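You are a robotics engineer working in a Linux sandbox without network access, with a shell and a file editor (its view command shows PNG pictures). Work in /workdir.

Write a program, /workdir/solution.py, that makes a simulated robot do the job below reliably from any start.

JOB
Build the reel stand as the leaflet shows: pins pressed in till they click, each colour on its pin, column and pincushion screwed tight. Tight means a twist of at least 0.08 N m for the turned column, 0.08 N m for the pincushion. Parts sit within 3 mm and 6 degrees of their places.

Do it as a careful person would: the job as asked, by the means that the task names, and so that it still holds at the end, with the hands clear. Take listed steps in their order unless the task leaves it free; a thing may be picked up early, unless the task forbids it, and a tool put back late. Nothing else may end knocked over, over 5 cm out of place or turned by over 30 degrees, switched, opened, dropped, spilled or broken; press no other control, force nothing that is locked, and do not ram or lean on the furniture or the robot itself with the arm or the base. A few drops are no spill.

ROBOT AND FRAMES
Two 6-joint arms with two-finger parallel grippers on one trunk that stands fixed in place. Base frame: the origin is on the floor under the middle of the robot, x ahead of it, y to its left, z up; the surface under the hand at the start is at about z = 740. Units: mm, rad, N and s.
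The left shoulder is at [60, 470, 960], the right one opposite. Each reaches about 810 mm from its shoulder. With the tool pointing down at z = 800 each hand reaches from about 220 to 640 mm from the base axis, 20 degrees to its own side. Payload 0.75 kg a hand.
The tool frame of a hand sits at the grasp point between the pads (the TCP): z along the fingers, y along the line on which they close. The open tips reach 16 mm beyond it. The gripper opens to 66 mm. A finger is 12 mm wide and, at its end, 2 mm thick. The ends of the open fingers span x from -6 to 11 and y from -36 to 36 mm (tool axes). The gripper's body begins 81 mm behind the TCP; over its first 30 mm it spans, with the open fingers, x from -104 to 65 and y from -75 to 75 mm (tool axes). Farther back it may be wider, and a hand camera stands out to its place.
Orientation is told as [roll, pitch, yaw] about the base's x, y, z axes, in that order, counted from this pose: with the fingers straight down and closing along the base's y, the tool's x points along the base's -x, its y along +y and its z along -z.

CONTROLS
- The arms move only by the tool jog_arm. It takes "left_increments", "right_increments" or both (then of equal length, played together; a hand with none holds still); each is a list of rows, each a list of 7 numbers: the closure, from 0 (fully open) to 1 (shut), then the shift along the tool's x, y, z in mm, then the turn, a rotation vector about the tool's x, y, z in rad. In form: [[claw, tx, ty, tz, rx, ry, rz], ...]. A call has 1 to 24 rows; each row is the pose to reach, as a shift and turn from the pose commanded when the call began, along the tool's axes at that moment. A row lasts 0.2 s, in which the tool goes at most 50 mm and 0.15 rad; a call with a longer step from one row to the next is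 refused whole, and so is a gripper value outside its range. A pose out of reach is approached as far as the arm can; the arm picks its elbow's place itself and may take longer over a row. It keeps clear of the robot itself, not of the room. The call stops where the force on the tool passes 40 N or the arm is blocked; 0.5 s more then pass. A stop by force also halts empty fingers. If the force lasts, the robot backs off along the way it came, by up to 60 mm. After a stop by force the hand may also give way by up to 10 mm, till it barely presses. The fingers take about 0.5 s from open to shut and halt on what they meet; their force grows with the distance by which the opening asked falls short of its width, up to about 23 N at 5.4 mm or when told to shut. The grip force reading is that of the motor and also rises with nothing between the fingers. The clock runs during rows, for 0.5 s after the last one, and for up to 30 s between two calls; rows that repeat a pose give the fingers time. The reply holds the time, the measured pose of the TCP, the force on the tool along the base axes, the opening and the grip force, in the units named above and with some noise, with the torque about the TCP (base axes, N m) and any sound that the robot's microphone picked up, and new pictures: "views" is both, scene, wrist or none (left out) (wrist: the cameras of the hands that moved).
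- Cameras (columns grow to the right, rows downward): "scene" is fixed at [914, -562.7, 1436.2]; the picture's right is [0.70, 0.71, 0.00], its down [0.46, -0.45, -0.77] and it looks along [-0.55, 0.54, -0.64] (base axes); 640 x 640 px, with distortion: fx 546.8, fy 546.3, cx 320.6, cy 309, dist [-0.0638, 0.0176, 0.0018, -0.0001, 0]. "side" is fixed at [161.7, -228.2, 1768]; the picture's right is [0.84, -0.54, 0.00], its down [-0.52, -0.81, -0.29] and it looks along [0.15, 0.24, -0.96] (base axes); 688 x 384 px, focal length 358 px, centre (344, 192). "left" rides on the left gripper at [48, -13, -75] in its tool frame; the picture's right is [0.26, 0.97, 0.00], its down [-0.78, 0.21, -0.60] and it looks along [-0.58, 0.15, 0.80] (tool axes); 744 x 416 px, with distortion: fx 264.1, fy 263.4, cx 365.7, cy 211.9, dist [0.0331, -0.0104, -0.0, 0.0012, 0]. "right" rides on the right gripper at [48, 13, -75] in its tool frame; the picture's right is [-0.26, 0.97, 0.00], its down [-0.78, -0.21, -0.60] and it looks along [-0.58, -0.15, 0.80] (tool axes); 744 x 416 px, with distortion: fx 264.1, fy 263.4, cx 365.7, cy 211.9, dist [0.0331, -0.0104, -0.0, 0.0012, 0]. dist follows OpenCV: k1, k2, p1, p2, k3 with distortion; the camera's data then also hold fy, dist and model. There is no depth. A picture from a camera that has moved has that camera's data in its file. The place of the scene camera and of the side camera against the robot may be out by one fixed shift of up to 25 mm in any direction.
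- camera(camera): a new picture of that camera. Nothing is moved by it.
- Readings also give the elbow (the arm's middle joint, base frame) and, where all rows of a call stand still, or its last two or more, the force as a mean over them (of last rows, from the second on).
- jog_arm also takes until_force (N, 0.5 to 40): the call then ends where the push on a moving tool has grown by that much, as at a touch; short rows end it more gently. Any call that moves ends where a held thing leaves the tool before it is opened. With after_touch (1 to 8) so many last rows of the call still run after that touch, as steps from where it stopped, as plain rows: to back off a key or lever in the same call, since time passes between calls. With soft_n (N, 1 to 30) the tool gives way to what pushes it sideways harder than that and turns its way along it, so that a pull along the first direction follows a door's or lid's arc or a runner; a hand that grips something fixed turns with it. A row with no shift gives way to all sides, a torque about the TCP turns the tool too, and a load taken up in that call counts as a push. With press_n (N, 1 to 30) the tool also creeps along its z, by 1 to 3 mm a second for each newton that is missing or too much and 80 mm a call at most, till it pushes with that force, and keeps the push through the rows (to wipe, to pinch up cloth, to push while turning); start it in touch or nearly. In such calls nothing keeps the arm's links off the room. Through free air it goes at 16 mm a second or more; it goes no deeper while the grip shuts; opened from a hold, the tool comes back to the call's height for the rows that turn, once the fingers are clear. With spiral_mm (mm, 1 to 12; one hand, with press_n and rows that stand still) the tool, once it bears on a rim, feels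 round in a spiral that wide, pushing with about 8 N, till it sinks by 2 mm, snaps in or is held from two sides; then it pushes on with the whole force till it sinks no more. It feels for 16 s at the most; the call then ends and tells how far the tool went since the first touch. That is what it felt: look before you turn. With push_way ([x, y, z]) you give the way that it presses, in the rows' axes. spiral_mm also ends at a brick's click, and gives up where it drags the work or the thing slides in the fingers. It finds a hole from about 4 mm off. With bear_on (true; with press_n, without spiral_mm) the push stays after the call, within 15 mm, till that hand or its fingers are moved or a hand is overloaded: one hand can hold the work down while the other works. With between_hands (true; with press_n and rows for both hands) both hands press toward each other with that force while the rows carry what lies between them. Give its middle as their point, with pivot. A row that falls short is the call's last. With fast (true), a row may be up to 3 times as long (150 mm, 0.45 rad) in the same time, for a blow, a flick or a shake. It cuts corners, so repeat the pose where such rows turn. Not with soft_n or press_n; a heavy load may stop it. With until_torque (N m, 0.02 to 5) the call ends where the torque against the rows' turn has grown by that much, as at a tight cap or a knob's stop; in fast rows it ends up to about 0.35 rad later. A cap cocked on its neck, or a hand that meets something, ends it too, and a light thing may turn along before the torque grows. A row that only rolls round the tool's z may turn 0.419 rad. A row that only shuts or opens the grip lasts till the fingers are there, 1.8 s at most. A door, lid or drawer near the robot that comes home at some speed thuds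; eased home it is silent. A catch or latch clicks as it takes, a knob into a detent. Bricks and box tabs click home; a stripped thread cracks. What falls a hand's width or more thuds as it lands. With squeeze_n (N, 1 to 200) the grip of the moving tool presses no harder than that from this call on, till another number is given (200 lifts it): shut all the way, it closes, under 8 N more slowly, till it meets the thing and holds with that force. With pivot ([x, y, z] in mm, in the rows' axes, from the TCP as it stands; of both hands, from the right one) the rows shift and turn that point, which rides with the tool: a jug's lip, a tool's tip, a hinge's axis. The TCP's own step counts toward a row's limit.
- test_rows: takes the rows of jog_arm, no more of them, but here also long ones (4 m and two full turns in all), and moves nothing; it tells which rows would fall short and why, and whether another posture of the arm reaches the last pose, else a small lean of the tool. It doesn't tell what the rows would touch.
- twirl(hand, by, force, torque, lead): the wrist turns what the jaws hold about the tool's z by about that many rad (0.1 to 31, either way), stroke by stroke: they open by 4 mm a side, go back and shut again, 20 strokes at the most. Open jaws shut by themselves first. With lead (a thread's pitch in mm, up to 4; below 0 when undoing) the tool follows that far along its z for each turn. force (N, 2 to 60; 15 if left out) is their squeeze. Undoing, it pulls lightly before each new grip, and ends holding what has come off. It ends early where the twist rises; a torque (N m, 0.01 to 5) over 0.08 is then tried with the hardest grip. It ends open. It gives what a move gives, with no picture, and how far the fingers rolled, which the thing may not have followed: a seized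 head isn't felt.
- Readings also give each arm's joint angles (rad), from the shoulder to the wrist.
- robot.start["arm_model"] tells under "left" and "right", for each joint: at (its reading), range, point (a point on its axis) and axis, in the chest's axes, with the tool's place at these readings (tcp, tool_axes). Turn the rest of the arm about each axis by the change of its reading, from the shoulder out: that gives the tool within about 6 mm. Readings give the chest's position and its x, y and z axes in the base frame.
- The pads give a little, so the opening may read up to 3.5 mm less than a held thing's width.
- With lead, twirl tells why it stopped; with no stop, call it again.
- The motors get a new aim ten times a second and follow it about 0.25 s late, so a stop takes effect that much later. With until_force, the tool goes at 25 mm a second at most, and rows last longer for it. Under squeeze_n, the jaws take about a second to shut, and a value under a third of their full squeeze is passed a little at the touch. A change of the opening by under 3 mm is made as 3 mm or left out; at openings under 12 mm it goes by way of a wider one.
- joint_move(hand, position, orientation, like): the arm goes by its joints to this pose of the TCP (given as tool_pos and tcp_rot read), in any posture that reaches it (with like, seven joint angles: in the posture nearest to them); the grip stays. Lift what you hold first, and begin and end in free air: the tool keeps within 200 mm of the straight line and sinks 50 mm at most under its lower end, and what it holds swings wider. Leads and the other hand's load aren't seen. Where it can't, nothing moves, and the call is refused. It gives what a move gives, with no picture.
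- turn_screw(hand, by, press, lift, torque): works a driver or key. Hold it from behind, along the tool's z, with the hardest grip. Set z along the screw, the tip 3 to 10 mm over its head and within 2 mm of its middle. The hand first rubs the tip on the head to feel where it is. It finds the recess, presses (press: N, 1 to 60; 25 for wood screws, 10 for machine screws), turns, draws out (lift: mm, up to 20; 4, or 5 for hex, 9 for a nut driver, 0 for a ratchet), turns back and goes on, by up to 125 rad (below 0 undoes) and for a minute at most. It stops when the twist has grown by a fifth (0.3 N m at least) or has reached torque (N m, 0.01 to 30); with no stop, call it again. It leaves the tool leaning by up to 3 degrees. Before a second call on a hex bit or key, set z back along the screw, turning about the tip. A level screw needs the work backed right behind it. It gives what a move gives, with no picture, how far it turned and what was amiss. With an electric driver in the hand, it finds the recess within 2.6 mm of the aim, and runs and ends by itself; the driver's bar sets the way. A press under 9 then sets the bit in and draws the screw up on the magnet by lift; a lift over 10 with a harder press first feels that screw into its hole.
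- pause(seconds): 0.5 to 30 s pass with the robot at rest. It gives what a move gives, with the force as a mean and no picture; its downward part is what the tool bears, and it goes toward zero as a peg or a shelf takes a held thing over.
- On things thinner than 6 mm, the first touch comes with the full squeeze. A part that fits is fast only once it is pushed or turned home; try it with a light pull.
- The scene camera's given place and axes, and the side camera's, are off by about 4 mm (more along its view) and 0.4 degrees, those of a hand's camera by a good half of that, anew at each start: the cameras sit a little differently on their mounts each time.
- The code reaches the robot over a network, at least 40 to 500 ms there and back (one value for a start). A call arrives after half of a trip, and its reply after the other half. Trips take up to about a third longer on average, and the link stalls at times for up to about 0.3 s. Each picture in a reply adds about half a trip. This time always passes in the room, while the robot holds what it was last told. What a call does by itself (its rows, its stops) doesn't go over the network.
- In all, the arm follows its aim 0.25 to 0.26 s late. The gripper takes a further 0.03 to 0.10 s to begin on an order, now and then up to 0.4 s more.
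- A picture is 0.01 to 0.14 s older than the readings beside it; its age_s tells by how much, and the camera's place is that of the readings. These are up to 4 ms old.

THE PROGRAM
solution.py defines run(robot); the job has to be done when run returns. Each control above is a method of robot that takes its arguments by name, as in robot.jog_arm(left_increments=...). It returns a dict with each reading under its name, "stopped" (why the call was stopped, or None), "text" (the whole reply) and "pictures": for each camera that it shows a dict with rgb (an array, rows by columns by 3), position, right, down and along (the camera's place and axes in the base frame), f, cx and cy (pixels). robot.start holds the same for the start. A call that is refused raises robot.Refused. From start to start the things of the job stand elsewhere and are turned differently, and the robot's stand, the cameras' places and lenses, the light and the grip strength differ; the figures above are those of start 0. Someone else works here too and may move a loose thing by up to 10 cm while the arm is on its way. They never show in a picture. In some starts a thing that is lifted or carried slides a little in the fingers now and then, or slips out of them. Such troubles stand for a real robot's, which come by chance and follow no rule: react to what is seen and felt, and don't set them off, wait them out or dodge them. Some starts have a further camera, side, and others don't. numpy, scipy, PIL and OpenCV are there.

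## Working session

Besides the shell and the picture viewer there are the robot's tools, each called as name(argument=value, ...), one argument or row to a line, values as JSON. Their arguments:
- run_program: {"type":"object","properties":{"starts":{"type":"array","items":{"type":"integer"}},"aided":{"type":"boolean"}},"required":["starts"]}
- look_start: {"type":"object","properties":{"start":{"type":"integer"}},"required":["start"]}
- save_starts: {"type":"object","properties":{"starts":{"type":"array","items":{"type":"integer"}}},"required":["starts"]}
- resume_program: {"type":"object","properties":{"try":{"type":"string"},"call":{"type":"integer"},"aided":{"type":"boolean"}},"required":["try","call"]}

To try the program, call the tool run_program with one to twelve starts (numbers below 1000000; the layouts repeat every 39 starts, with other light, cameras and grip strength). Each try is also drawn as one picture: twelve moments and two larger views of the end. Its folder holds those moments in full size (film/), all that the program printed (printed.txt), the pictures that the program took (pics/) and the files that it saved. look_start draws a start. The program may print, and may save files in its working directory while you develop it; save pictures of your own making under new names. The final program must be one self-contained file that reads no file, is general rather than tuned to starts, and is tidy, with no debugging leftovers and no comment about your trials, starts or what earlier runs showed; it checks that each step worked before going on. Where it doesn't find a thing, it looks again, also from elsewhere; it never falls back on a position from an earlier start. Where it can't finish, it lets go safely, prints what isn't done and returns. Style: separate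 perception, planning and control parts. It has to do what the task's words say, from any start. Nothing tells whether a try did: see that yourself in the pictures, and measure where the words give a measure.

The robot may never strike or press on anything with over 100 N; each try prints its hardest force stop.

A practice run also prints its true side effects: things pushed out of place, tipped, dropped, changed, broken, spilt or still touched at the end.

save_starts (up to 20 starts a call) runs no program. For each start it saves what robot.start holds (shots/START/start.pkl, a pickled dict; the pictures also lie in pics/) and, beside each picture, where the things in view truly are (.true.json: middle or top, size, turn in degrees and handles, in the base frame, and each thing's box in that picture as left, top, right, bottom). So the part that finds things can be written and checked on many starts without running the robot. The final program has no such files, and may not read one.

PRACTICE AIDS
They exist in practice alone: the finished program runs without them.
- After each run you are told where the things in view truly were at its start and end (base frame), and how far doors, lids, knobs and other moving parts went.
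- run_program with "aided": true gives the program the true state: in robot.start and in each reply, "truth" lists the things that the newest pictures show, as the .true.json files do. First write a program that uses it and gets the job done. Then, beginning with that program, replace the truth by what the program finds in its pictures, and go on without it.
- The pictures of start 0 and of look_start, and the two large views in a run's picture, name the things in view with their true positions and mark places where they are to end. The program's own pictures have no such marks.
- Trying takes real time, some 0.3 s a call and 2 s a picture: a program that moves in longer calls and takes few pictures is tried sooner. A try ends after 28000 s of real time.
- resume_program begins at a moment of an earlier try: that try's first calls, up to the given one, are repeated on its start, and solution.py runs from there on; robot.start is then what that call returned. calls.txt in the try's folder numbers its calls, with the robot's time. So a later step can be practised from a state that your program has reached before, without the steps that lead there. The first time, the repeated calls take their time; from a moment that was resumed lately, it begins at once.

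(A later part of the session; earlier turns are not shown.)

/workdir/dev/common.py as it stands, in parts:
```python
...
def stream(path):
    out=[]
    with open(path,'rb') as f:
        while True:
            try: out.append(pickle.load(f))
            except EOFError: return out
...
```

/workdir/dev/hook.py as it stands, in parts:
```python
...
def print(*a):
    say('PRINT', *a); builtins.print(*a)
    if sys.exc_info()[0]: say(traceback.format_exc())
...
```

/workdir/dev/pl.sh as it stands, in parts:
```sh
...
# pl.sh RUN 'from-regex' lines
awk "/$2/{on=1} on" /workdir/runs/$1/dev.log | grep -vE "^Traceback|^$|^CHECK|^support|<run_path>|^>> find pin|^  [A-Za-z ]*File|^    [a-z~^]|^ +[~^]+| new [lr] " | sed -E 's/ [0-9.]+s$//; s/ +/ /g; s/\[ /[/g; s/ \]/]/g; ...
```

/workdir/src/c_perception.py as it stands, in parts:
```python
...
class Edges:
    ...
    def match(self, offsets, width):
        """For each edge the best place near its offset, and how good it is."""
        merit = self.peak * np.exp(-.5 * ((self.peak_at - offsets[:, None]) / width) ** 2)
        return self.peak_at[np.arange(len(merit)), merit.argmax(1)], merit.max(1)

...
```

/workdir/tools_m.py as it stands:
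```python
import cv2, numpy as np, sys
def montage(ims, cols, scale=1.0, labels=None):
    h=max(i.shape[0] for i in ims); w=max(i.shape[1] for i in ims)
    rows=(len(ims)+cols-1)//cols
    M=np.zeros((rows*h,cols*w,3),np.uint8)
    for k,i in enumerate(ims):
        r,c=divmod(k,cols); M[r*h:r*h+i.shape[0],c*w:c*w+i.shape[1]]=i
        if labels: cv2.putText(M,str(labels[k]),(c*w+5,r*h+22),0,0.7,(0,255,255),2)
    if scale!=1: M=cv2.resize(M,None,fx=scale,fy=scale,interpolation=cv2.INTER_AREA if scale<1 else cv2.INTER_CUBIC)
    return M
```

```bash
cd /workdir; cat > dev/res.sh <<'E'
#!/bin/bash
for r in /workdir/runs/$1_start*; do echo "--- $(basename $r) sinks: $(grep -E '>> sink pin|^==========' $r/dev.log | awk '/^====/{printf " |"; next} {s=$0; sub(/.*miss\[/,"",s); sub(/\].*/,"",s); n=split(s,a," "); printf " %.1f", a[3]}' | sed -E 's/( \|)+/ |/g')"; grep -E "pop|RESULT|PRINT|Error|REFIT find_lean" $r/dev.log | sed -E 's/ +/ /g; s/\[ /[/g; s/ \]/]/g; s/RESULT //' | cut -c1-150 | head -${2:-20}; done
E
chmod +x dev/res.sh; dev/res.sh 032
```

```text
--- 032_start221 sinks:  | 9.0 9.8 0.4 0.9 | 10.2 1.2 0.8 | 1.4 0.9 | 1.2
in_grip blu r lean 15 gap[3.5 -0.4 11.9] grip 22 -> gap[5.4 -0.7 13.9] open 4.7 n 2 held True click False
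on_top blu r lean 15 gap[-0.4 0.5 -0.5] grip 2 -> gap[-0.4 -1.6 0.6] open 4.7 n 3 held True click True
in_grip gre r lean 30 gap[7. -0.3 10.9] grip 22 -> gap[7.9 -0.1 10.7] open 4.7 n 2 held True click False
on_top gre r lean 25 gap[0.3 0.4 -0.1] grip 3 -> gap[0.5 -2.5 0.4] open 4.7 n 3 held True click True
in_grip yel r lean 0 gap[1. -0.3 13.2] grip 22 -> gap[2. -0.3 15.2] open 4.9 n 2 held True click False
on_top yel r lean 1 gap[-2.3 -1.3 -0.6] grip 0 -> gap[-0.8 -0.8 0.6] open 3.6 n 3 held True click True
in_grip red r lean 10 gap[2.6 0.3 12.1] grip 22 -> gap[4.3 -0.2 13.1] open 4.7 n 2 held True click False
on_top red r lean 10 gap[0.1 1.3 -1.2] grip 0 -> gap[0.1 -0.8 0.1] open 1.8 n 3 held True click True
--- 032_start259 sinks:  | 1.0 1.1 | 1.1 0.8 | 10.2 10.3 1.6 1.0 | 10.8 1.4 1.1 | -1.0 |
in_grip blu r lean 15 gap[3. -0.3 12.8] grip 21 -> gap[3.9 -0.8 13.2] open 4.8 n 2 held True click False
on_top blu r lean 14 gap[0.2 1.1 -0.] grip 11 -> gap[-0.3 -6.4 5.8] open 5.4 n 2 held False click False
PRINT pin for the blue reel: the pin did not click
PRINT pin for the blue reel: the pin 1 is not where it was
in_grip blu r lean 15 gap[3.5 -0.1 11.8] grip 21 -> gap[4.6 0.1 12.5] open 4.6 n 2 held True click False
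on_top blu r lean 15 gap[-0.3 -0.7 -0.2] grip 2 -> gap[-0.2 1.2 0.4] open 4.2 n 3 held True click True
in_grip gre r lean 25 gap[5.7 0.2 11.5] grip 21 -> gap[7. -0.1 12.8] open 4.6 n 2 held True click False
on_top gre r lean 24 gap[0.5 -0.5 0.3] grip 3 -> gap[0.1 2.3 1.] open 5.0 n 3 held True click True
in_grip yel r lean 0 gap[-0.5 -0.1 13.9] grip 21 -> gap[0.8 -0.4 15.6] open 4.8 n 2 held True click False
on_top yel r lean 0 gap[-0.1 -0.7 0.1] grip 0 -> gap[-0.1 -0.7 0.1] open 1.9 n 0 held True click True
PRINT pin for the red reel: the pin 1 is not where it was
PRINT pin for the red reel: the pin 1 is not where it was
PRINT pin for the red reel: the pin 1 is not where it was
PRINT pin for the red reel: the pin 1 is not where it was
PRINT pin for the red reel: the pin 1 is not where it was
PRINT pin for the red reel: the pin 1 is not where it was
PRINT pin for the red reel: the pin 1 cannot be put there as it is held
--- 032_start302 sinks:  | 9.9 1.2 0.7 | 0.9 | 9.6 8.6 2.3 | 9.8 10.6 1.1
in_grip blu r lean 9 gap[1.6 0.3 11.7] grip 25 -> gap[4. -0.4 13.3] open 4.5 n 3 held True click True
in_grip gre l lean 25 gap[4.8 0.5 10.6] grip 25 -> gap[6.9 0.6 11.4] open 4.8 n 3 held True click True
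in_grip yel r lean 0 gap[0.4 -0.2 14.2] grip 25 -> gap[1.4 -0. 15.6] open 4.8 n 3 held True click True
in_grip red l lean 10 gap[2.5 -0.2 11.7] grip 25 -> gap[3.1 0.5 12.9] open 4.5 n 3 held True click True
--- 032_start304 sinks:  | 9.2 9.5 1.5 0.9 | 9.5 1.2 0.9 | 9.3 1.4 9.5 1.8 | 10.1 9.1 1.1
in_grip blu r lean 15 gap[2.1 -0.2 13.9] grip 22 -> gap[3.1 -0.3 14.4] open 4.9 n 2 held True click False
on_top blu r lean 15 gap[0.4 1.6 0.1] grip 2 -> gap[0.2 -0.2 1.6] open 4.2 n 2 held True click True
in_grip gre r lean 30 gap[6.9 -0.7 10.2] grip 22 -> gap[7. -0.6 10.6] open 4.9 n 2 held True click False
on_top gre r lean 24 gap[-0.2 0.8 0.1] grip 4 -> gap[-1.2 -2.6 0.7] open 5.2 n 3 held True click True
in_grip yel r lean 0 gap[-0.3 -0.2 14.] grip 23 -> gap[1.2 -0.4 15.1] open 4.9 n 2 held True click False
on_top yel r lean 0 gap[0.1 -0.3 -1.1] grip 0 -> gap[1.4 -0.6 0.3] open 2.1 n 3 held True click True
in_grip red r lean 10 gap[2. -0.9 11.] grip 23 -> gap[2.9 -0.2 11.5] open 4.9 n 2 held True click False
on_top red r lean 9 gap[-0.4 1.6 -0.2] grip 1 -> gap[-0.7 -1.5 0.9] open 4.2 n 3 held True click True
```

```bash
cd /workdir; python - <<'E'
exec(open('dev/common.py').read())
for run in ('032_start259','032_start304','032_start221'):
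    calls={c[0]:c[3] for c in stream(f'runs/{run}/calls.pkl')}
    lines=open(f'runs/{run}/dev.log').read().split('\n'); buf=[]
    for l in lines:
        m=re.match(r'#(\d+) (push (-?\d+) tips(\[[^]]*\])|t\d+ push_on_top)',l)
        if m:
            r=calls[int(m[1])]; buf.append(f"{m[3] or 'L'}:{r['right_opening']}/{r['right_contact_force'][2]:.0f}N")
        if l.startswith('RESULT'):
            if 'on_top' in l: print(run[-3:],l[14:30],' '.join(buf[-6:]))
            buf=[]
E
awk '/^RESULT on_top/{n++} n==1' runs/032_start259/dev.log | grep -vE "^support|CHECK|^  |^Trace|^$" | sed -E 's/ [0-9.]+s$//; s/ +/ /g; s/\[ /[/g; s/ \]/]/g' | cut -c1-150 | head -24
```

```text
259 blu r lean 14 ga -10:5.1/7N -13:5.4/7N
259 blu r lean 15 ga -10:4.2/8N -13:4.5/12N -16:4.2/15N
259 gre r lean 24 ga -10:4.5/9N -13:4.6/12N -16:5.0/15N
259 yel r lean 0 gap 
304 blu r lean 15 ga -10:4.2/10N -13:4.2/12N
304 gre r lean 24 ga -10:4.5/10N -13:4.5/12N -16:5.2/13N
304 yel r lean 0 gap -10:2.1/11N -13:2.1/14N -16:2.1/13N
304 red r lean 9 gap -10:4.2/10N -13:4.2/11N -16:4.2/15N
221 blu r lean 15 ga -10:4.2/9N -13:4.4/12N -16:4.7/13N
221 gre r lean 25 ga -10:4.7/9N -13:4.7/11N -16:4.7/14N
221 yel r lean 1 gap -10:3.6/9N -13:3.6/12N -16:3.6/16N
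221 red r lean 10 ga -10:1.6/9N -13:1.6/12N -16:1.8/14N
RESULT on_top blu r lean 14 gap[0.2 1.1 -0.] grip 11 -> gap[-0.3 -6.4 5.8] open 5.4 n 2 held False click False
>> relax pad[40.2 -48.7 71.9] open 5.4
#63 t182 push_on_top r err[-1.5 -0.5 -1.6] F[0 -1 -3] open5.0
PRINT pin for the blue reel: the pin did not click
<run_path>.Trouble: the pin did not click
========== pin for the blue reel t182 cpu39
>> relax pad[41.6 -46.9 92.5] open 5.0
#65 t186 retreat r err[0.2 -0. -0.6] F[6 5 -1] open5.0
PRESS right top[45.1 -44.6 73.1] z[0.22 0.13 -0.97] y[-0.5 0.87 0.] cost 0.8
#67 t191 travel r err[-0.3 -1.5 -2.4] F[-6 -4 0] open19.8
#67 see r q0.74 n464 tool[-0.2 0.1 -0.] base[-0.5 -0.1]
PRINT pin for the blue reel: the pin 1 is not where it was
<run_path>.Trouble: the pin 1 is not where it was
========== pin for the blue reel t191 cpu40
>> relax pad[42.8 -47. 92.5] open 19.8
#69 t195 retreat r err[0.3 0.2 -0.1] F[8 5 0] open19.8
#71 t199 travel r err[2.2 -0.7 -1.4] F[6 3 -1] open65.8
#71 see r q0.82 n463 tool[-0.1 0. 0.5] base[-0.1 0.1]
#73 t205 travel r err[-0. 0.7 -2.1] F[-4 -1 2] open65.8
#73 see r q0.87 n551 tool[-1.5 0.8 -1.] base[-0.8 0.3]
search pin 1 0.38
>> find pin 1 [-17.53 -30.45 18.] err[-12.5 -4.4 -1.] tilt 90/90 yaw -159/104
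>> plan pin 1 cost 9.7 right pitch 0 to [-100. -271.5 3.]
>> plan pin 2 cost 5.6 left pitch 30 to [-45.4 45.72 16.02]
```

```bash
cd /workdir; awk '/^========== pin for the red/{on=1} on' runs/032_start259/dev.log | grep -E "^====|search|settle|find pin|PRINT|plan pin|support|see.*pin 1|sink" | sed -E 's/ [0-9.]+s$//; s/ +/ /g; s/\[ /[/g; s/ \]/]/g' | cut -c1-190 | head -70; grep -n "find pin 1" runs/032_start259/dev.log | head
```

```text
========== pin for the red reel t658 cpu70
>> plan pin 1 cost 8.9 right pitch -0 to [-120.15 -279.85 3.]
>> plan pin 1 cost 8.9 right pitch -0 to [-120.15 -279.85 3.]
settle pin 1 0.21
PRINT pin for the red reel: the pin 1 is not where it was
========== pin for the red reel t664 cpu74
search pin 1 0.44
>> find pin 1 [-5.16 -24.72 17.99] err[-0.2 1.3 -1.] tilt 90/90 yaw -164/104
>> plan pin 1 cost 7.9 right pitch -25 to [-44.34 44.91 15.92]
>> plan pin 1 cost 7.9 right pitch -25 to [-44.34 44.91 15.92]
settle pin 1 0.28
#274 see r q0.70 n445 tool[-0. 0.1 0.] base[-0.1 -0.1] | pin 1 q0.09 n47 d[-1.4 1.4 0.1] [-0. 0.1 -2.6] z18.1 err[-0.6 -1.7 -1.] tilt 90/90 yaw -163/104
support pin 1 0.8
>> plan pin 1 cost 10.2 right pitch 0 to [-120.15 -279.85 3.]
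settle pin 1 0.26
PRINT pin for the red reel: the pin 1 is not where it was
========== pin for the red reel t694 cpu81
search pin 1 0.46
>> find pin 1 [-5.36 -24.62 17.99] err[-0.4 1.4 -1.] tilt 89/90 yaw -176/104
>> plan pin 1 cost 8.8 right pitch 19 to [-111.5 100. 3.]
>> plan pin 1 cost 8.8 right pitch 19 to [-111.5 100. 3.]
settle pin 1 0.16
PRINT pin for the red reel: the pin 1 is not where it was
========== pin for the red reel t718 cpu86
search pin 1 0.46
>> find pin 1 [-5.33 -24.65 18.02] err[-0.3 1.4 -1.] tilt 90/90 yaw -49/104
>> plan pin 1 cost 9.5 right pitch 10 to [-120.15 -279.85 3.]
>> plan pin 1 cost 9.5 right pitch 10 to [-120.15 -279.85 3.]
settle pin 1 0.27
PRINT pin for the red reel: the pin 1 is not where it was
========== pin for the red reel t738 cpu91
search pin 1 0.47
>> find pin 1 [-5.5 -24.76 18.01] err[-0.5 1.2 -1.] tilt 90/90 yaw -166/104
>> plan pin 1 cost 8.0 right pitch -25 to [-44.47 44.7 15.89]
>> plan pin 1 cost 8.0 right pitch -25 to [-44.47 44.7 15.89]
settle pin 1 0.27
PRINT pin for the red reel: the pin 1 is not where it was
========== pin for the red reel t762 cpu95
search pin 1 0.47
>> find pin 1 [-5.57 -24.69 18.03] err[-0.6 1.3 -1.] tilt 90/90 yaw -32/104
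>> plan pin 1 cost 10.0 right pitch -10 to [-120.15 -279.85 3.]
>> plan pin 1 cost 10.0 right pitch -10 to [-120.15 -279.85 3.]
settle pin 1 0.28
#303 see r q0.67 n426 tool[0.1 0.2 0.] base[0.2 0.3] | pin 1 q0.15 n60 d[0.1 -0. -0.1] [0. -0.1 0.3] z17.9 err[0.1 -1.5 -1.] tilt 90/90 yaw -0/104
support pin 1 0.8
>> plan pin 1 cost 11.2 right pitch 0 to [-120.15 -279.85 3.]
settle pin 1 0.26
PRINT pin for the red reel: the pin 1 is not where it was
========== pin for the red reel t804 cpu103
search pin 1 0.45
>> find pin 1 [-5.59 -24.66 18.01] err[-0.6 1.3 -1.] tilt 90/90 yaw 46/104
>> plan pin 1 cost 10.0 right pitch -10 to [-120.15 -279.85 3.]
>> plan pin 1 cost 10.0 right pitch -10 to [-120.15 -279.85 3.]
settle pin 1 0.30
#312 see r q0.66 n422 tool[0.1 0.1 0.1] base[0.2 0.2] | pin 1 q0.10 n54 d[-0.5 2.8 -0.1] [0.1 -0.1 -3.8] z17.9 err[0.2 -0.7 -1.] tilt 90/90 yaw 25/104
support pin 1 0.8
>> plan pin 1 cost 12.7 right pitch -5 to [-120.15 -279.85 3.]
settle pin 1 0.27
#314 see r q0.67 n461 tool[-0.1 -0.1 -0.] base[-0.1 0.] | pin 1 q0.13 n61 d[0.4 0.5 -0.] [0. -0.1 2.] z18.0 err[0.5 1.1 -1.] tilt 90/90 yaw 68/104
support pin 1 0.8
#315 see r q0.58 n372 tool[0.3 0.1 -0.1] base[-0.1 -0.] | pin 1 q0.07 n81 d[0.1 -0.2 -0.] [0. -0.1 0.2] z18.0 err[0.6 1.1 -1.] tilt 90/90 yaw 16/104
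support pin 1 0.8
#316 see r q0.58 n392 tool[-0.1 -0.1 0.] base[-0. 0.1] | pin 1 q0.11 n79 d[0. -0. -0.] [-0. -0. 0.] z18.0 err[0.6 1.1 -1.] tilt 90/90 yaw 13/104
support pin 1 0.8
>> sink pin 1 miss[-0.77 0.31 -0.96] entry 0.0
>> plan pin 1 cost 5.5 right pitch -40 to [-44.76 45.09 15.96]
settle pin 1 0.70
#327 see r q1.00 n124 tool[-0. -0. -0.] base[-0. -0.2] | pin 1 q0.99 n61 d[-0. 0. 0.1] [-0.1 -0.1 0.] z3.4 err[0.6 0.6 -0.] tilt 91/90 yaw -45/45
>> plan pin 1 cost 7.3 right pitch -26 to [-44.76 45.09 15.96]
settle pin 1 0.73
22:>> find pin 1 [ 50.  205.   28.5] err[0.  0.  0.5] tilt 0/0 yaw 0/-90 0.0s
211:>> find pin 1 [-17.53 -30.45  18.  ] err[-12.5  -4.4  -1. ] tilt 90/90 yaw -159/104 0.9s
666:>> find pin 1 [ -5.16 -24.72  17.99] err[-0.2  1.3 -1. ] tilt 90/90 yaw -164/104 1.0s
709:>> find pin 1 [ -5.36 -24.62  17.99] err[-0.4  1.4 -1. ] tilt 89/90 yaw -176/104 1.0s
744:>> find pin 1 [ -5.33 -24.65  18.02] err[-0.3  1.4 -1. ] tilt 90/90 yaw -49/104 0.9s
779:>> find pin 1 [ -5.5  -24.76  18.01] err[-0.5  1.2 -1. ] tilt 90/90 yaw -166/104 0.9s
814:>> find pin 1 [ -5.57 -24.69  18.03] err[-0.6  1.3 -1. ] tilt 90/90 yaw -32/104 0.9s
857:>> find pin 1 [ -5.59 -24.66  18.01] err[-0.6  1.3 -1. ] tilt 90/90 yaw 46/104 0.8s
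```

```bash
cd /workdir && wc -l src/*.py && cat build.sh && cat src/f_job.py
```

```text
    89 src/a_basics.py
   335 src/b_models.py
   767 src/c_perception.py
   296 src/d_planning.py
   187 src/e_control.py
   639 src/f_job.py
  2313 total
#!/bin/bash
# build.sh [dev files...]: joins the parts into solution.py
cd /workdir
python - "$@" <<'P'
import sys,glob
s='\n\n'.join(open(f).read() for f in sorted(glob.glob('src/[a-z]_*.py')))
for f in sys.argv[1:]: s+='\n\n'+open(f).read()
open('solution.py','w').write(s)
P
python -c "import ast;ast.parse(open('/workdir/solution.py').read())" && wc -l solution.py
# ====================================================================================== THE JOB

TRIES_AT_A_HOLE, TRIES_AT_A_STEP = 8, 8
TIGHT = .17                     # N m: the twist that is asked for, on top of the joints' own friction
SCREW_GRIP = 700.               # N mm: squeeze times width, so that the pads slip before a thread strips
ANY_SQUEEZE = 200.
SLIP_PER_SQUEEZE = .67          # how hard a held pin can be pushed, for each newton of the grip
NOTCH = 2.8                     # the opening at which a pin's top does not pass between the fingertips


class Handler:
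    """Finds, picks up and puts down the parts.

    places tells where those sit that are not simply loose, and done holds the names of the finished steps.
    """

    def __init__(self, robot):
        self.robot, self.scene = robot, Scene()
        self.places, self.brought, self.done = {}, set(), set()
        self.arms, self.busy, self.fixed_camera, self.pictures, self.eyes = [], None, None, [], []
        self.lay_out()

    def lay_out(self):
        """The pins' holders, and the places that the leaflet gives the pins and the other parts."""
        scene, base, tier = self.scene, self.scene.base, self.scene.tier
        self.holders = [Place(scene.board, shift(*at), HOLDER_TOP, 1.1) for at in HOLDERS]
        self.sockets = {colour: Place(base, shift(*socket_at(corner), PIN_SEAT), BOSS_TOP - PIN_SEAT, 1.,
                                      name=f'pin for the {colour} reel') for colour, corner in LARGE_REELS.items()}
        rod, pin_top = scene.column.height - SHOULDER_OF_COLUMN, PIN_SEAT + scene.pins[0].height
        self.goals = {
            scene.column: Place(base, shift(z=COLUMN_SEAT), STUD_TOP - COLUMN_SEAT, 1.2, screwed=True),
            tier: Place(base, shift(z=TIER_SEAT), rod, 1.5),
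            scene.thimble: Place(tier, shift(*peg_at(THIMBLE_CORNER), TIER_TOP + 1), WOODEN_PEG_TOP - TIER_TOP, 2.),
            scene.cushion: Place(base, shift(z=TIER_SEAT + HUB_TOP), rod - HUB_TOP, 1.5, screwed=True)}
        for colour, corner in LARGE_REELS.items():
            seat = shift(*socket_at(corner), BOSS_TOP)
            self.goals[scene.reels[colour]] = Place(base, seat, pin_top - BOSS_TOP, 2., slides=3.2)
        for colour, corner in SMALL_REELS.items():
            seat = shift(*peg_at(corner), TIER_TOP)
            self.goals[scene.reels[colour]] = Place(tier, seat, BRASS_PEG_TOP - TIER_TOP, 2., slides=7.5)

    # ----- keeping track

    def empty_holes(self):
        return [place for place in [*self.holders, *self.sockets.values()] if place not in self.places.values()]

    def note_in(self, part, place):
        self.places[part] = place
        if place.holder is not self.scene.board:
            self.scene.holders[part] = place.holder

    def note_out(self, part):
        self.scene.holders.pop(part, None)
        self.done.discard(part.name)
        if part in self.places:
            self.done.discard(self.places.pop(part).name)

    def lose(self, part):
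        part.hint, part.T = part.T, None
        self.note_out(part)

    def hear(self, sound, where):
        """A socket takes its pin with a snap and lets go of it with a pop."""
        socket = min(self.sockets.values(), key=lambda socket: norm(socket.T[:3, 3] - where))
        if sound == 'pop':
            self.done.discard(socket.name)
        else:
            self.done.add(socket.name)

    # ----- moving about

    def obstacles(self, *but):
        missing = [part for part in self.scene.parts if part.T is None and part.hint is not None]
        return np.vstack([surface(self.scene.known(*but))] + [carry(part.hint, part.skin) for part in missing])

    def travel(self, arm, q, opening=None, look=True):
        """Takes the arm to a posture, once the other one is out of the way."""
        if self.busy is not arm:
            self.park()
        self.busy = arm
        if not np.isfinite(q).all():
            raise Trouble(f'the {arm.name} arm cannot reach there')
        load = arm.load and envelope(arm.load, arm.in_hand)
        corners = plan_path(arm, q, max(arm.opening, opening or 0), self.obstacles(arm.load), load)
        if opening is not None:
            arm.claw = 1 - opening / FULL_OPENING
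        arm.travel(corners, look)

    def travel_to(self, arm, tool, opening=None):
        self.travel(arm, arm.calibration.joints(tool), opening)

    def park(self):
        if self.busy:
            self.travel(self.busy, self.busy.parked, look=False)
        self.busy = None

    # ----- finding the parts

    def overview(self):
        return Picture(self.robot.camera(camera='scene')['pictures']['scene'])

    def find_stand(self):
        """Finds the mat with the stand's base, measures the hand cameras' mounts and parks the arms."""
        picture = self.overview()
        board, quality = find_board(picture, self.scene.known())
        if quality < .25:
            raise Trouble('the mat is not to be made out')
        self.fixed_camera = picture.T
        self.arms = self.arms or [Arm(self.robot, name, board, self.hear) for name in ('left', 'right')]
        for arm in self.arms:
            picture = Picture(self.robot.start['pictures'][arm.name])
            arm.calibration.mount, _ = measure_mount(picture, arm.calibration.mount, arm.opening)
            arm.set_posture(arm.parked)

    def view(self, target, distance, arms=None, avoid=()):
        """Takes a picture of the target with the hand that does it most easily."""
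        plans = [(*plan_view(arm, np.array(target, float), distance, self.obstacles(), avoid), arm)
                 for arm in arms or self.arms]
        cost, q, arm = min(plans, key=lambda plan: plan[0] + .7 * (plan[2] is not self.busy))
        if np.isfinite(cost):
            self.travel(arm, q, FULL_OPENING)
            self.pictures.append(self.scene.see(arm)[0])

    def survey(self):
        """Looks all over the mat with the fixed camera and with both hands, from new places each time."""
        self.park()
        self.pictures = [self.overview()]
        self.pictures[0].T = self.fixed_camera
        self.pictures[0].balance(self.scene.known())
        for arm in self.arms:
            for x, y, distance in ((-40, 60, 290), (-130, 130, 250), (-130, 310, 250), (20, 260, 270)):
                self.view((x, -arm.side * y, 0), distance, [arm], self.eyes)
        self.eyes = [picture.eye for picture in self.pictures]

    def find(self, part):
        """Searches the pictures at hand for a missing part: in the places made for it, then all over."""
        others, options = self.scene.known(part), []
        seats = self.empty_holes() if part.slim else [self.goals[part]] if part in self.brought else []
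        for seat in seats:
            part.T = seat.T
            options.append((agreement(part, self.pictures, others), seat))
        share, seat = max(options, key=lambda option: option[0], default=(0, None))
        if share > .3:
            part.T = seat.T
            self.note_in(part, seat)
        else:
            share, T = search(part, self.pictures, others)
            part.T, part.hint = T if share > .29 else None, T if share > .12 else part.hint

    def look_round(self, part):
        """Looks for a missing part from several sides of where it is suspected."""
        spot, self.pictures = carry(part.hint, UP * part.height / 2) * (1, 1, .5), []
        for distance in (270, 220, 300):
            if part.T is None:
                self.view(spot, distance, avoid=[picture.eye for picture in self.pictures])
                if len(self.pictures) > 1:
                    self.find(part)

    def locate(self, part):
        """Makes sure that it is known where the part is."""
        if part.T is None and part.hint is not None:
            self.look_round(part)
        if part.T is None:
            self.survey()
            self.find(part)
        if part.T is None:
            raise Trouble(f'the {part.name} is nowhere to be seen')

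    def find_parts(self):
        """Finds the leaflet's easel and as many parts as can be seen; the others are looked for in their turn."""
        self.survey()
        self.scene.easel.T = find_easel(self.pictures)
        for part in self.scene.parts:
            if part.T is None:
                self.find(part)
        for part in self.scene.parts:
            if part.T is None and part.hint is not None:
                self.look_round(part)

    def sight(self, arm, part, cov=None):
        """Measures a part in the hand's newest picture, which it gives. The part is lost if it is not
        where it should be. A pin in a hole can only stand upright there."""
        if part.slim and part in self.places:
            picture, edges_agree = self.scene.see(arm)[0], False
            part.T = self.places[part].T
        else:
            picture, result = self.scene.see(arm, {part: part.cov + spread(.3, .005) if cov is None else cov})
            edges_agree = result.counts[part] < 8 or result.qualities[part] > .25
        share = None if edges_agree else support(picture, part, self.scene.known(part))
        if share is not None and share < .2:
            self.lose(part)
            raise Trouble(f'the {part.name} is not where it was')
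        return picture

    # ----- picking up

    def reach_for(self, part, hop):
        """Brings the hand up to the part and measures it; tells whether it lies as was planned for."""
        self.travel_to(hop.arm, hop.pick @ shift(z=-BACK_OFF), opening_for(part))
        if part in self.places:
            self.sight(hop.arm, part, spread(.3, (.02, .02, .01)))
            return True
        picture, others, expected = self.scene.see(hop.arm)[0], self.scene.known(part), part.T
        spot = part.middle * (1, 1, 0)
        witnesses = clearest(self.pictures, part, spot, others) if part.shiny else []
        share, part.T, cov = settle(part, picture, others, spot, witnesses)
        if share < .27:
            part.T = expected
            self.lose(part)
            raise Trouble(f'the {part.name} is not where it was')
        self.sight(hop.arm, part, cov)
        change = twist_between(hop.seen_at, nearest_equal(part, part.T, hop.seen_at))
        return norm(change[:3]) < 12 and norm(change[3:]) < .25

    @staticmethod
    def close_in(arm, tool_for, measure, tolerance=(1.5, 1., 1.5)):
        """Brings the open fingers round a part. tool_for() gives the pose for that as now believed, and
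        measure() takes in a new picture."""
        for _ in range(4):
            tool = tool_for()
            if (np.abs(carry(inv(arm.tool) @ tool, PAD) - PAD) < tolerance).all():
                break
            arm.approach(tool, -14 * tool[:3, 2], look=True)
            measure()

    @staticmethod
    def grips(arm, part):
        return max(part.grip_width - 7, 2.5) < arm.opening < part.grip_width + 3

    def measure_grip(self, arm, part, reference):
        """The pose in the hand of a part that the fingers have just centred between them."""
        if part.slim:
            self.scene.see(arm)
        held = inv(arm.tool) @ nearest_equal(part, part.T, reference)
        middle = carry(held, UP * part.grip_height) * (1, 0, 1)
        held = pose(aligned(held, unit(held[:3, 2] * (1, 0, 1)))[:3, :3], middle) @ shift(z=-part.grip_height)
        if part.slim:
            return held
        part.T, across = arm.tool @ held, unit(arm.tool[:3, 1] * (1, 1, 0))
        play = spread((.6, .4, .15), (.01, .008, .01), np.c_[np.cross(across, UP), across, UP])
        return inv(self.scene.see(arm, {part: play})[0].fingers.T) @ part.T

    def pick(self, part, hop):
        arm, grip, place = hop.arm, inv(hop.seen_at) @ hop.pick, self.places.get(part)
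        self.close_in(arm, lambda: off_the_floor(nearest_equal(part, part.T, hop.seen_at) @ grip, opening_for(part)),
                      partial(self.sight, arm, part))
        arm.hold(0., look=True, squeeze_n=ANY_SQUEEZE)
        if not self.grips(arm, part):
            self.lose(part)
            raise Trouble(f'the fingers missed the {part.name}')
        self.note_out(part)
        arm.in_hand = self.measure_grip(arm, part, hop.seen_at)
        arm.load, arm.wanted = part, arm.q
        arm.glide(shift(z=place.entry + 3 if place else 6) @ arm.tool, pace=4)
        arm.glide(shift(z=36) @ arm.wanted_tool, look=True)
        self.see_load(arm)

    # ----- putting down

    def see_load(self, arm, swayed=False):
        """Takes in the hand's newest picture, and how the load now sits in the fingers."""
        if not self.grips(arm, arm.load):
            raise Trouble(f'the {arm.load.name} slipped out')
        picture, _ = self.scene.see(arm)
        track_load(picture, self.scene.known(), arm.load, swayed)
        arm.in_hand = inv(picture.fingers.T) @ arm.load.T

    @staticmethod
    def miss(arm, place):
        """How far the load's underside is from its seat."""
        return (arm.tool @ arm.in_hand)[:3, 3] - place.T[:3, 3]

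    @staticmethod
    def tool_over(arm, place, offset):
        """The tool pose, nearest to the present one, that has the load at this offset from its entry."""
        T = shift(*offset + UP * place.entry) @ place.T
        return nearest_equal(arm.load, T, arm.tool @ arm.in_hand) @ inv(arm.in_hand)

    def plan_put(self, arm, place):
        return Station(arm.load, place, [arm], self.obstacles(arm.load), .3, arm.in_hand).check().best()

    def line_up(self, arm, place, offset):
        """Brings the load to just over its place, aside by the offset."""
        for k in range(5):
            arm.approach(self.tool_over(arm, place, offset + 3 * UP), 13 * UP, look=k == 0)
            if k == 0:
                self.see_load(arm)
            if norm((self.miss(arm, place) - offset)[:2]) < .55 * place.capture ** .7 * max(1, k - 1):
                break

    def sink(self, arm, place):
        """Lowers the load till something bears it, or till it can slide down the rest of the way; gives
        how far from its seat it then is. Once it has entered, a little rubbing does not stop it."""
        while True:
            before = self.miss(arm, place)
            free_run = 4 < before[2] < place.entry - 4.5 and not place.screwed and arm.lag < 2
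            step = np.clip(before[2] - 2.5, 3, 9) if free_run else 3
            if place.slides:
                step = np.clip(before[2] - place.entry + place.depth, 1.5, 3)
< truncated lines 318-346 >
...e fingers do."""
        part, arm.load = arm.load, None
        part.T = arm.tool @ arm.in_hand
        if place.entry:
            part.T = nearest_equal(part, place.T, part.T)
            self.note_in(part, place)

    @staticmethod
    def withdraw(arm, part):
        """Lets go of the part and backs away from it."""
        arm.relax(opening_for(part))
        arm.glide(arm.wanted_tool @ shift(z=-BACK_OFF), look=True)

    def relays(self, part):
        """The places where a part can wait for another grip."""
        return free_spots(part, self.scene.board, self.obstacles(part)) + (self.empty_holes() if part.slim else [])

    def plan(self, part, goal):
        start = self.places.get(part, Place(self.scene.board, part.T))
        relays = [place for place in self.relays(part) if place is not goal]
        planner = partial(plan_hop, part, start, goal, relays, self.arms, self.obstacles(part))
        hop = planner(leeway=0.)
        return hop if np.isfinite(hop.cost) else planner(leeway=.2)

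    def bring(self, part, goal):
        """Takes the part to the goal, by as many hops as it needs, and leaves the fingers shut on it."""
        for _ in range(7):
            hop = self.plan(part, goal)
            if not np.isfinite(hop.cost):
                self.lose(part)
                raise Trouble(f'no grip brings the {part.name} to its place')
            if self.reach_for(part, hop):
                self.pick(part, hop)
                hold = self.put(hop.arm, hop.place)
                self.hand_over(hop.arm, hop.place)
                if hop.place is goal:
                    return hold
                self.withdraw(hop.arm, part)
        raise Trouble(f'the {part.name} does not get to its place')

    def recover(self):
        """After trouble: gets the hand free and empty."""
        arm = self.busy
        part = arm.load
        if part and not self.grips(arm, part):
            part.T, arm.load = arm.tool @ arm.in_hand, None
            self.lose(part)
        if not arm.load:
            arm.relax(min(arm.opening + 2 * FINGER_GAP, FULL_OPENING) if arm.claw == 1 else None)
            arm.retreat(-BACK_OFF * arm.tool[:3, 2])
            return
        arm.retreat(50 * UP)
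        for place in sorted(self.relays(part), key=lambda place: norm(place.T[:3, 3] - arm.tool[:3, 3])):
            if np.isfinite(self.plan_put(arm, place).cost):
                self.put(arm, place)
                self.hand_over(arm, place)
                self.withdraw(arm, part)
                return
        self.set_down()

    def set_down(self):
        """The last resort: lowers the load where it is till something bears it, and lets go."""
        arm = self.busy
        while not arm.lower(6):
            pass
        part, arm.load = arm.load, None
        part.T = arm.tool @ arm.in_hand
        self.lose(part)
        self.withdraw(arm, part)


class Builder(Handler):
    """Does the leaflet's steps and checks each of them."""
    tier_tolerance = .03

    def set_in(self, part, goal):
        """Puts a part in its place, lets go and looks whether it sits there."""
        self.locate(part)
        if self.places.get(part) is goal:
            return
        arm = self.bring(part, goal).arm
        if goal.slides:
            arm.hold(opening_for(part))
        self.withdraw(arm, part)
        picture, _ = self.scene.see(arm)
        if not part.slim and is_perched(picture, self.scene.known(), part, goal.entry):
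            self.note_out(part)
            self.places[part] = Place(goal.holder, inv(goal.holder.T) @ part.T, goal.entry)
            raise Trouble(f'the {part.name} has not gone down')
        self.sight(arm, part, spread((.2, .2, .5), (.005, .005, .02)))

    def come_over(self, pin, covers, opening, sideways):
        """Brings a hand over a pin, or what sticks out of its covers, and looks at it. Gives the arm, and
        a function for its tool pose with the fingertips at a height over the upright pin's top."""
        socket = self.places[pin]
        hold = plan_press(carry(socket.T, UP * pin.height), self.arms, self.obstacles(pin, *covers), opening, sideways)

        def over(height):
            return pose(hold.tool[:3, :3], carry(socket.T, UP * (pin.height + height))) @ shift(*-FINGERTIPS)

        self.travel_to(hold.arm, over(HEADROOM), opening)
        picture = self.scene.see(hold.arm)[0] if covers else self.sight(hold.arm, pin)
        if not covers and any(arm.troubled for arm in self.arms):
            find_lean(picture, self.scene.known() + [picture.fingers], pin)
        return hold.arm, over

    def push_down(self, arm, socket, most):
        """Pushes harder and harder till the socket clicks; tells whether the hand kept its footing."""
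        for force in np.arange(10, most, 3):
            if socket.name not in self.done and arm.lag > -5:
                arm.push(-UP * force)
        return arm.lag > -5

    def push_in_grip(self, pin, socket, covers):
        """Takes a pin near its top, sets it upright, and pushes it down as hard as the grip allows."""
        arm, over = self.come_over(pin, covers, opening_for(pin), sideways=False)
        lean, along = carry(pin.T - socket.T, UP * pin.height), np.cross(arm.tool[:3, 1], UP)
        pin.T = socket.T
        self.close_in(arm, partial(over, -3 if covers else -12), partial(self.scene.see, arm))
        arm.hold(0., squeeze_n=ANY_SQUEEZE)
        if self.grips(arm, pin):
            arm.wanted = arm.calibration.joints(shift(*-.8 * along * (along @ lean)) @ arm.tool)
            self.push_down(arm, socket, SLIP_PER_SQUEEZE * arm.squeeze)
        arm.relax(opening_for(pin))
        arm.glide(over(HEADROOM))

    def push_on_top(self, pin, socket, covers):
        """Presses a pin down with the fingertips; tells whether they stayed on it. They are parted a
        little and lean only sideways, so that the pin's top lodges between them instead of skidding off."""
        arm, over = self.come_over(pin, covers, NOTCH, sideways=True)

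        def gap():
            return (arm.tool - over(0))[:3, 3]

        for _ in range(6):
            arm.approach(over(4), 13 * UP)
            if norm(gap()[:2]) < 1:
                while not arm.lower(3, expected=gap()[2] < 2) and gap()[2] > -4:
                    pass
                if abs(gap() @ arm.tool[:3, 1]) < 1.8 and gap()[2] > -4:
                    break
        arm.wanted = arm.q
        bore_it = gap()[2] > -4 and self.push_down(arm, socket, 30)
        arm.relax()
        arm.glide(over(HEADROOM))
        return bore_it

    def fit_pin(self, colour):
        """Sets a pin in the socket for this colour and presses it home, also anew under its reel."""
        socket, reel = self.sockets[colour], self.scene.reels[colour]
        for pin in self.scene.pins:
            self.locate(pin)
        if socket in self.empty_holes():
            spare = [pin for pin in self.scene.pins if self.places.get(pin) not in self.sockets.values()]
            self.set_in(min(spare, key=lambda pin: self.plan(pin, socket).cost), socket)
        pin, covers = next(pin for pin, place in self.places.items() if place is socket), [reel] * (reel in self.places)
        if socket.name not in self.done:
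            self.push_in_grip(pin, socket, covers)
        firm = socket.name not in self.done and self.push_on_top(pin, socket, covers)
        if socket.name not in self.done and not (covers and firm):
            raise Trouble('the pin did not click')

    @staticmethod
    def stroke(arm, axis, arc):
        """Turns what the fingers hold clockwise, by arc or till it resists; gives how far that was."""
        start, arm.wanted, pieces = arm.tool, arm.q, int(arc / .8) + 1
        for piece in range(pieces):
            angles = (piece + eased(9)) * arc / pieces
            arm.follow(arm.around(axis, start, -angles, -1 - THREAD_PITCH * angles / (2 * np.pi)))
            if arm.twist > TIGHT:
                break
        return angles[-1]

    def take_hold(self, part, screwed=False):
        """Brings a hand up to a part on the stand's axis, to turn it there; gives the hold and the grip."""
        now = Place(self.scene.base, inv(self.scene.base.T) @ part.T, screwed=screwed)
        hold = Station(part, now, self.arms, self.obstacles(part)).check().best()
        if not np.isfinite(hold.cost):
            raise Trouble(f'no hand can turn the {part.name}')
        self.travel_to(hold.arm, hold.tool @ shift(z=-BACK_OFF), opening_for(part))
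        return hold, inv(now.T) @ hold.tool

    def grip_to_turn(self, arm, part, tool_for, measure):
        self.close_in(arm, tool_for, measure, (2.5, 2, 3))
        arm.hold(0., look=part.keyed, squeeze_n=SCREW_GRIP / part.grip_width)
        if not self.grips(arm, part):
            raise Trouble(f'the fingers missed the {part.name}')

    def screw_on(self, part, goal):
        """Sets a part on its thread and turns it, stroke by stroke, till it is down and tight."""
        self.locate(part)
        if self.places.get(part) is not goal:
            hold = self.bring(part, goal)
            self.stroke(hold.arm, goal.T[:3, 3], hold.arc)
            part.T = shift(z=THREAD_LENGTH) @ goal.T
            self.withdraw(hold.arm, part)

        def note_height(change=0.):
            part.T = shift(z=np.clip((part.T - goal.T)[2, 3] + change, 0, THREAD_LENGTH + 1)) @ goal.T

        def measure(play=.4):
            self.sight(arm, part, spread((.1, .1, play), .002))
            note_height()

        note_height()
        (_, arm, _, arc), grip = self.take_hold(part, screwed=True)
        measure(1.)
        turned = tight = 0
        while tight < 2 and turned < 2 * np.pi * (THREAD_LENGTH + 1.5) / THREAD_PITCH:
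            self.grip_to_turn(arm, part, lambda: part.T @ grip, measure)
            angle = self.stroke(arm, goal.T[:3, 3], arc)
            turned, resists = turned + angle, arm.twist > TIGHT
            note_height(0 if resists else -THREAD_PITCH * angle / (2 * np.pi))
            arm.relax(opening_for(part))
            angles = angle * (eased(int(angle / .11) + 4) - 1)
            arm.follow(arm.around(goal.T[:3, 3], part.T @ grip, angles, 0 * angles), look=True)
            measure()
            tight = tight + 1 if resists and (part.T - goal.T)[2, 3] < 2 else 0
        self.withdraw(arm, part)
        if tight < 2:
            raise Trouble(f'the {part.name} does not get tight')

    def square_tier(self):
        """Turns the tier on the column till its pegs stand as the leaflet shows, making up for what the
        last turn fell short by. The more tries that takes, the more of the allowed error is put up with."""
        scene, tier, shortfall = self.scene, self.scene.tier, 0.
        for _ in range(4):
            if abs(scene.tier_turn) < self.tier_tolerance:
                return
            self.tier_tolerance = min(self.tier_tolerance + .005, .07)
            (_, arm, _, _), grip = self.take_hold(tier)
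            scene.see(arm)
            self.grip_to_turn(arm, tier, lambda: tier.T @ grip, partial(scene.see, arm))
            scene.see(arm)
            start, arm.wanted, angles = arm.tool, arm.q, eased(7) * np.clip(-scene.tier_turn - shortfall, -.5, .5)
            arm.follow(arm.around(tier.T[:3, 3], start, angles, 0 * angles))
            scene.turn_tier(scene.tier_turn + twist_between(start, arm.tool)[5])
            self.withdraw(arm, tier)
            scene.see(arm)
            shortfall = shortfall + .8 * scene.tier_turn if abs(scene.tier_turn) < .15 else 0.
        if abs(scene.tier_turn) > self.tier_tolerance:
            raise Trouble('the upper tier does not stay at its turn')

    def inspect(self, parts):
        """Looks at the stand from several sides, to see that these parts still sit in their places."""
        self.pictures = []
        for _ in range(3):
            self.view(np.mean([part.middle for part in parts], axis=0), 240,
                      avoid=[picture.eye for picture in self.pictures])
        for part in parts:
            shares = [support(picture, part, self.scene.known(part)) for picture in self.pictures]
            if max((share for share in shares if share is not None), default=1) < .15:
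                self.lose(part)
                raise Trouble(f'the {part.name} has left its place')

    def steps(self):
        """What there is to do, by name and in the leaflet's order; of like steps, the farthest come first."""
        scene, goals = self.scene, self.goals
        large, small = (sorted(plan, key=lambda colour: (-plan[colour][0], plan[colour][1]))
                        for plan in (LARGE_REELS, SMALL_REELS))
        lower, upper = [scene.reels[colour] for colour in large], [scene.reels[c] for c in small] + [scene.thimble]

        def fitting(*parts):
            return {part.name: partial(self.screw_on if goals[part].screwed else self.set_in, part, goals[part])
                    for part in parts}

        return {'finding the stand': self.find_stand, 'finding the parts': self.find_parts,
                **{self.sockets[colour].name: partial(self.fit_pin, colour) for colour in large},
                **fitting(scene.column, *lower), 'check of the large reels': partial(self.inspect, lower),
                **fitting(scene.tier), 'turn of the bare tier': self.square_tier,
                **fitting(*upper), 'turn of the loaded tier': self.square_tier,
                **fitting(scene.cushion), 'check of the whole': partial(self.inspect, lower + upper)}

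    def undone(self):
        return [name for name in self.steps() if name not in self.done]

    def attempt(self, name, step, troubled):
        """Does a step, after trouble with the hand freed first; tells whether it worked."""
        try:
            if troubled and self.busy:
                self.recover()
            step()
        except (Trouble, ValueError) as trouble:
            print(f'{name}: {trouble}')
            if self.busy:
                self.busy.troubled.append(self.busy.q)
            return False
        self.done.add(name)
        for arm in self.arms:
            arm.troubled = []
        return True

    def build(self):
        """Always takes the first step that is not done, till none is left or one keeps failing. Then
        takes the hands away."""
        tries, worked = Counter(), True
        while self.undone() and tries[self.undone()[0]] < TRIES_AT_A_STEP:
            name = self.undone()[0]
            tries[name] += 1
            worked = self.attempt(name, self.steps()[name], not worked)
        for _ in range(3):
            worked = self.attempt('taking the hands away', self.park, not worked)
            if worked:
                return
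        if self.busy.load:
            self.attempt('letting go', self.set_down, False)


def run(robot):
    builder = Builder(robot)
    builder.build()
    print('Not done: ' + ', '.join(builder.undone()) if builder.undone() else 'The reel stand is built.')
```

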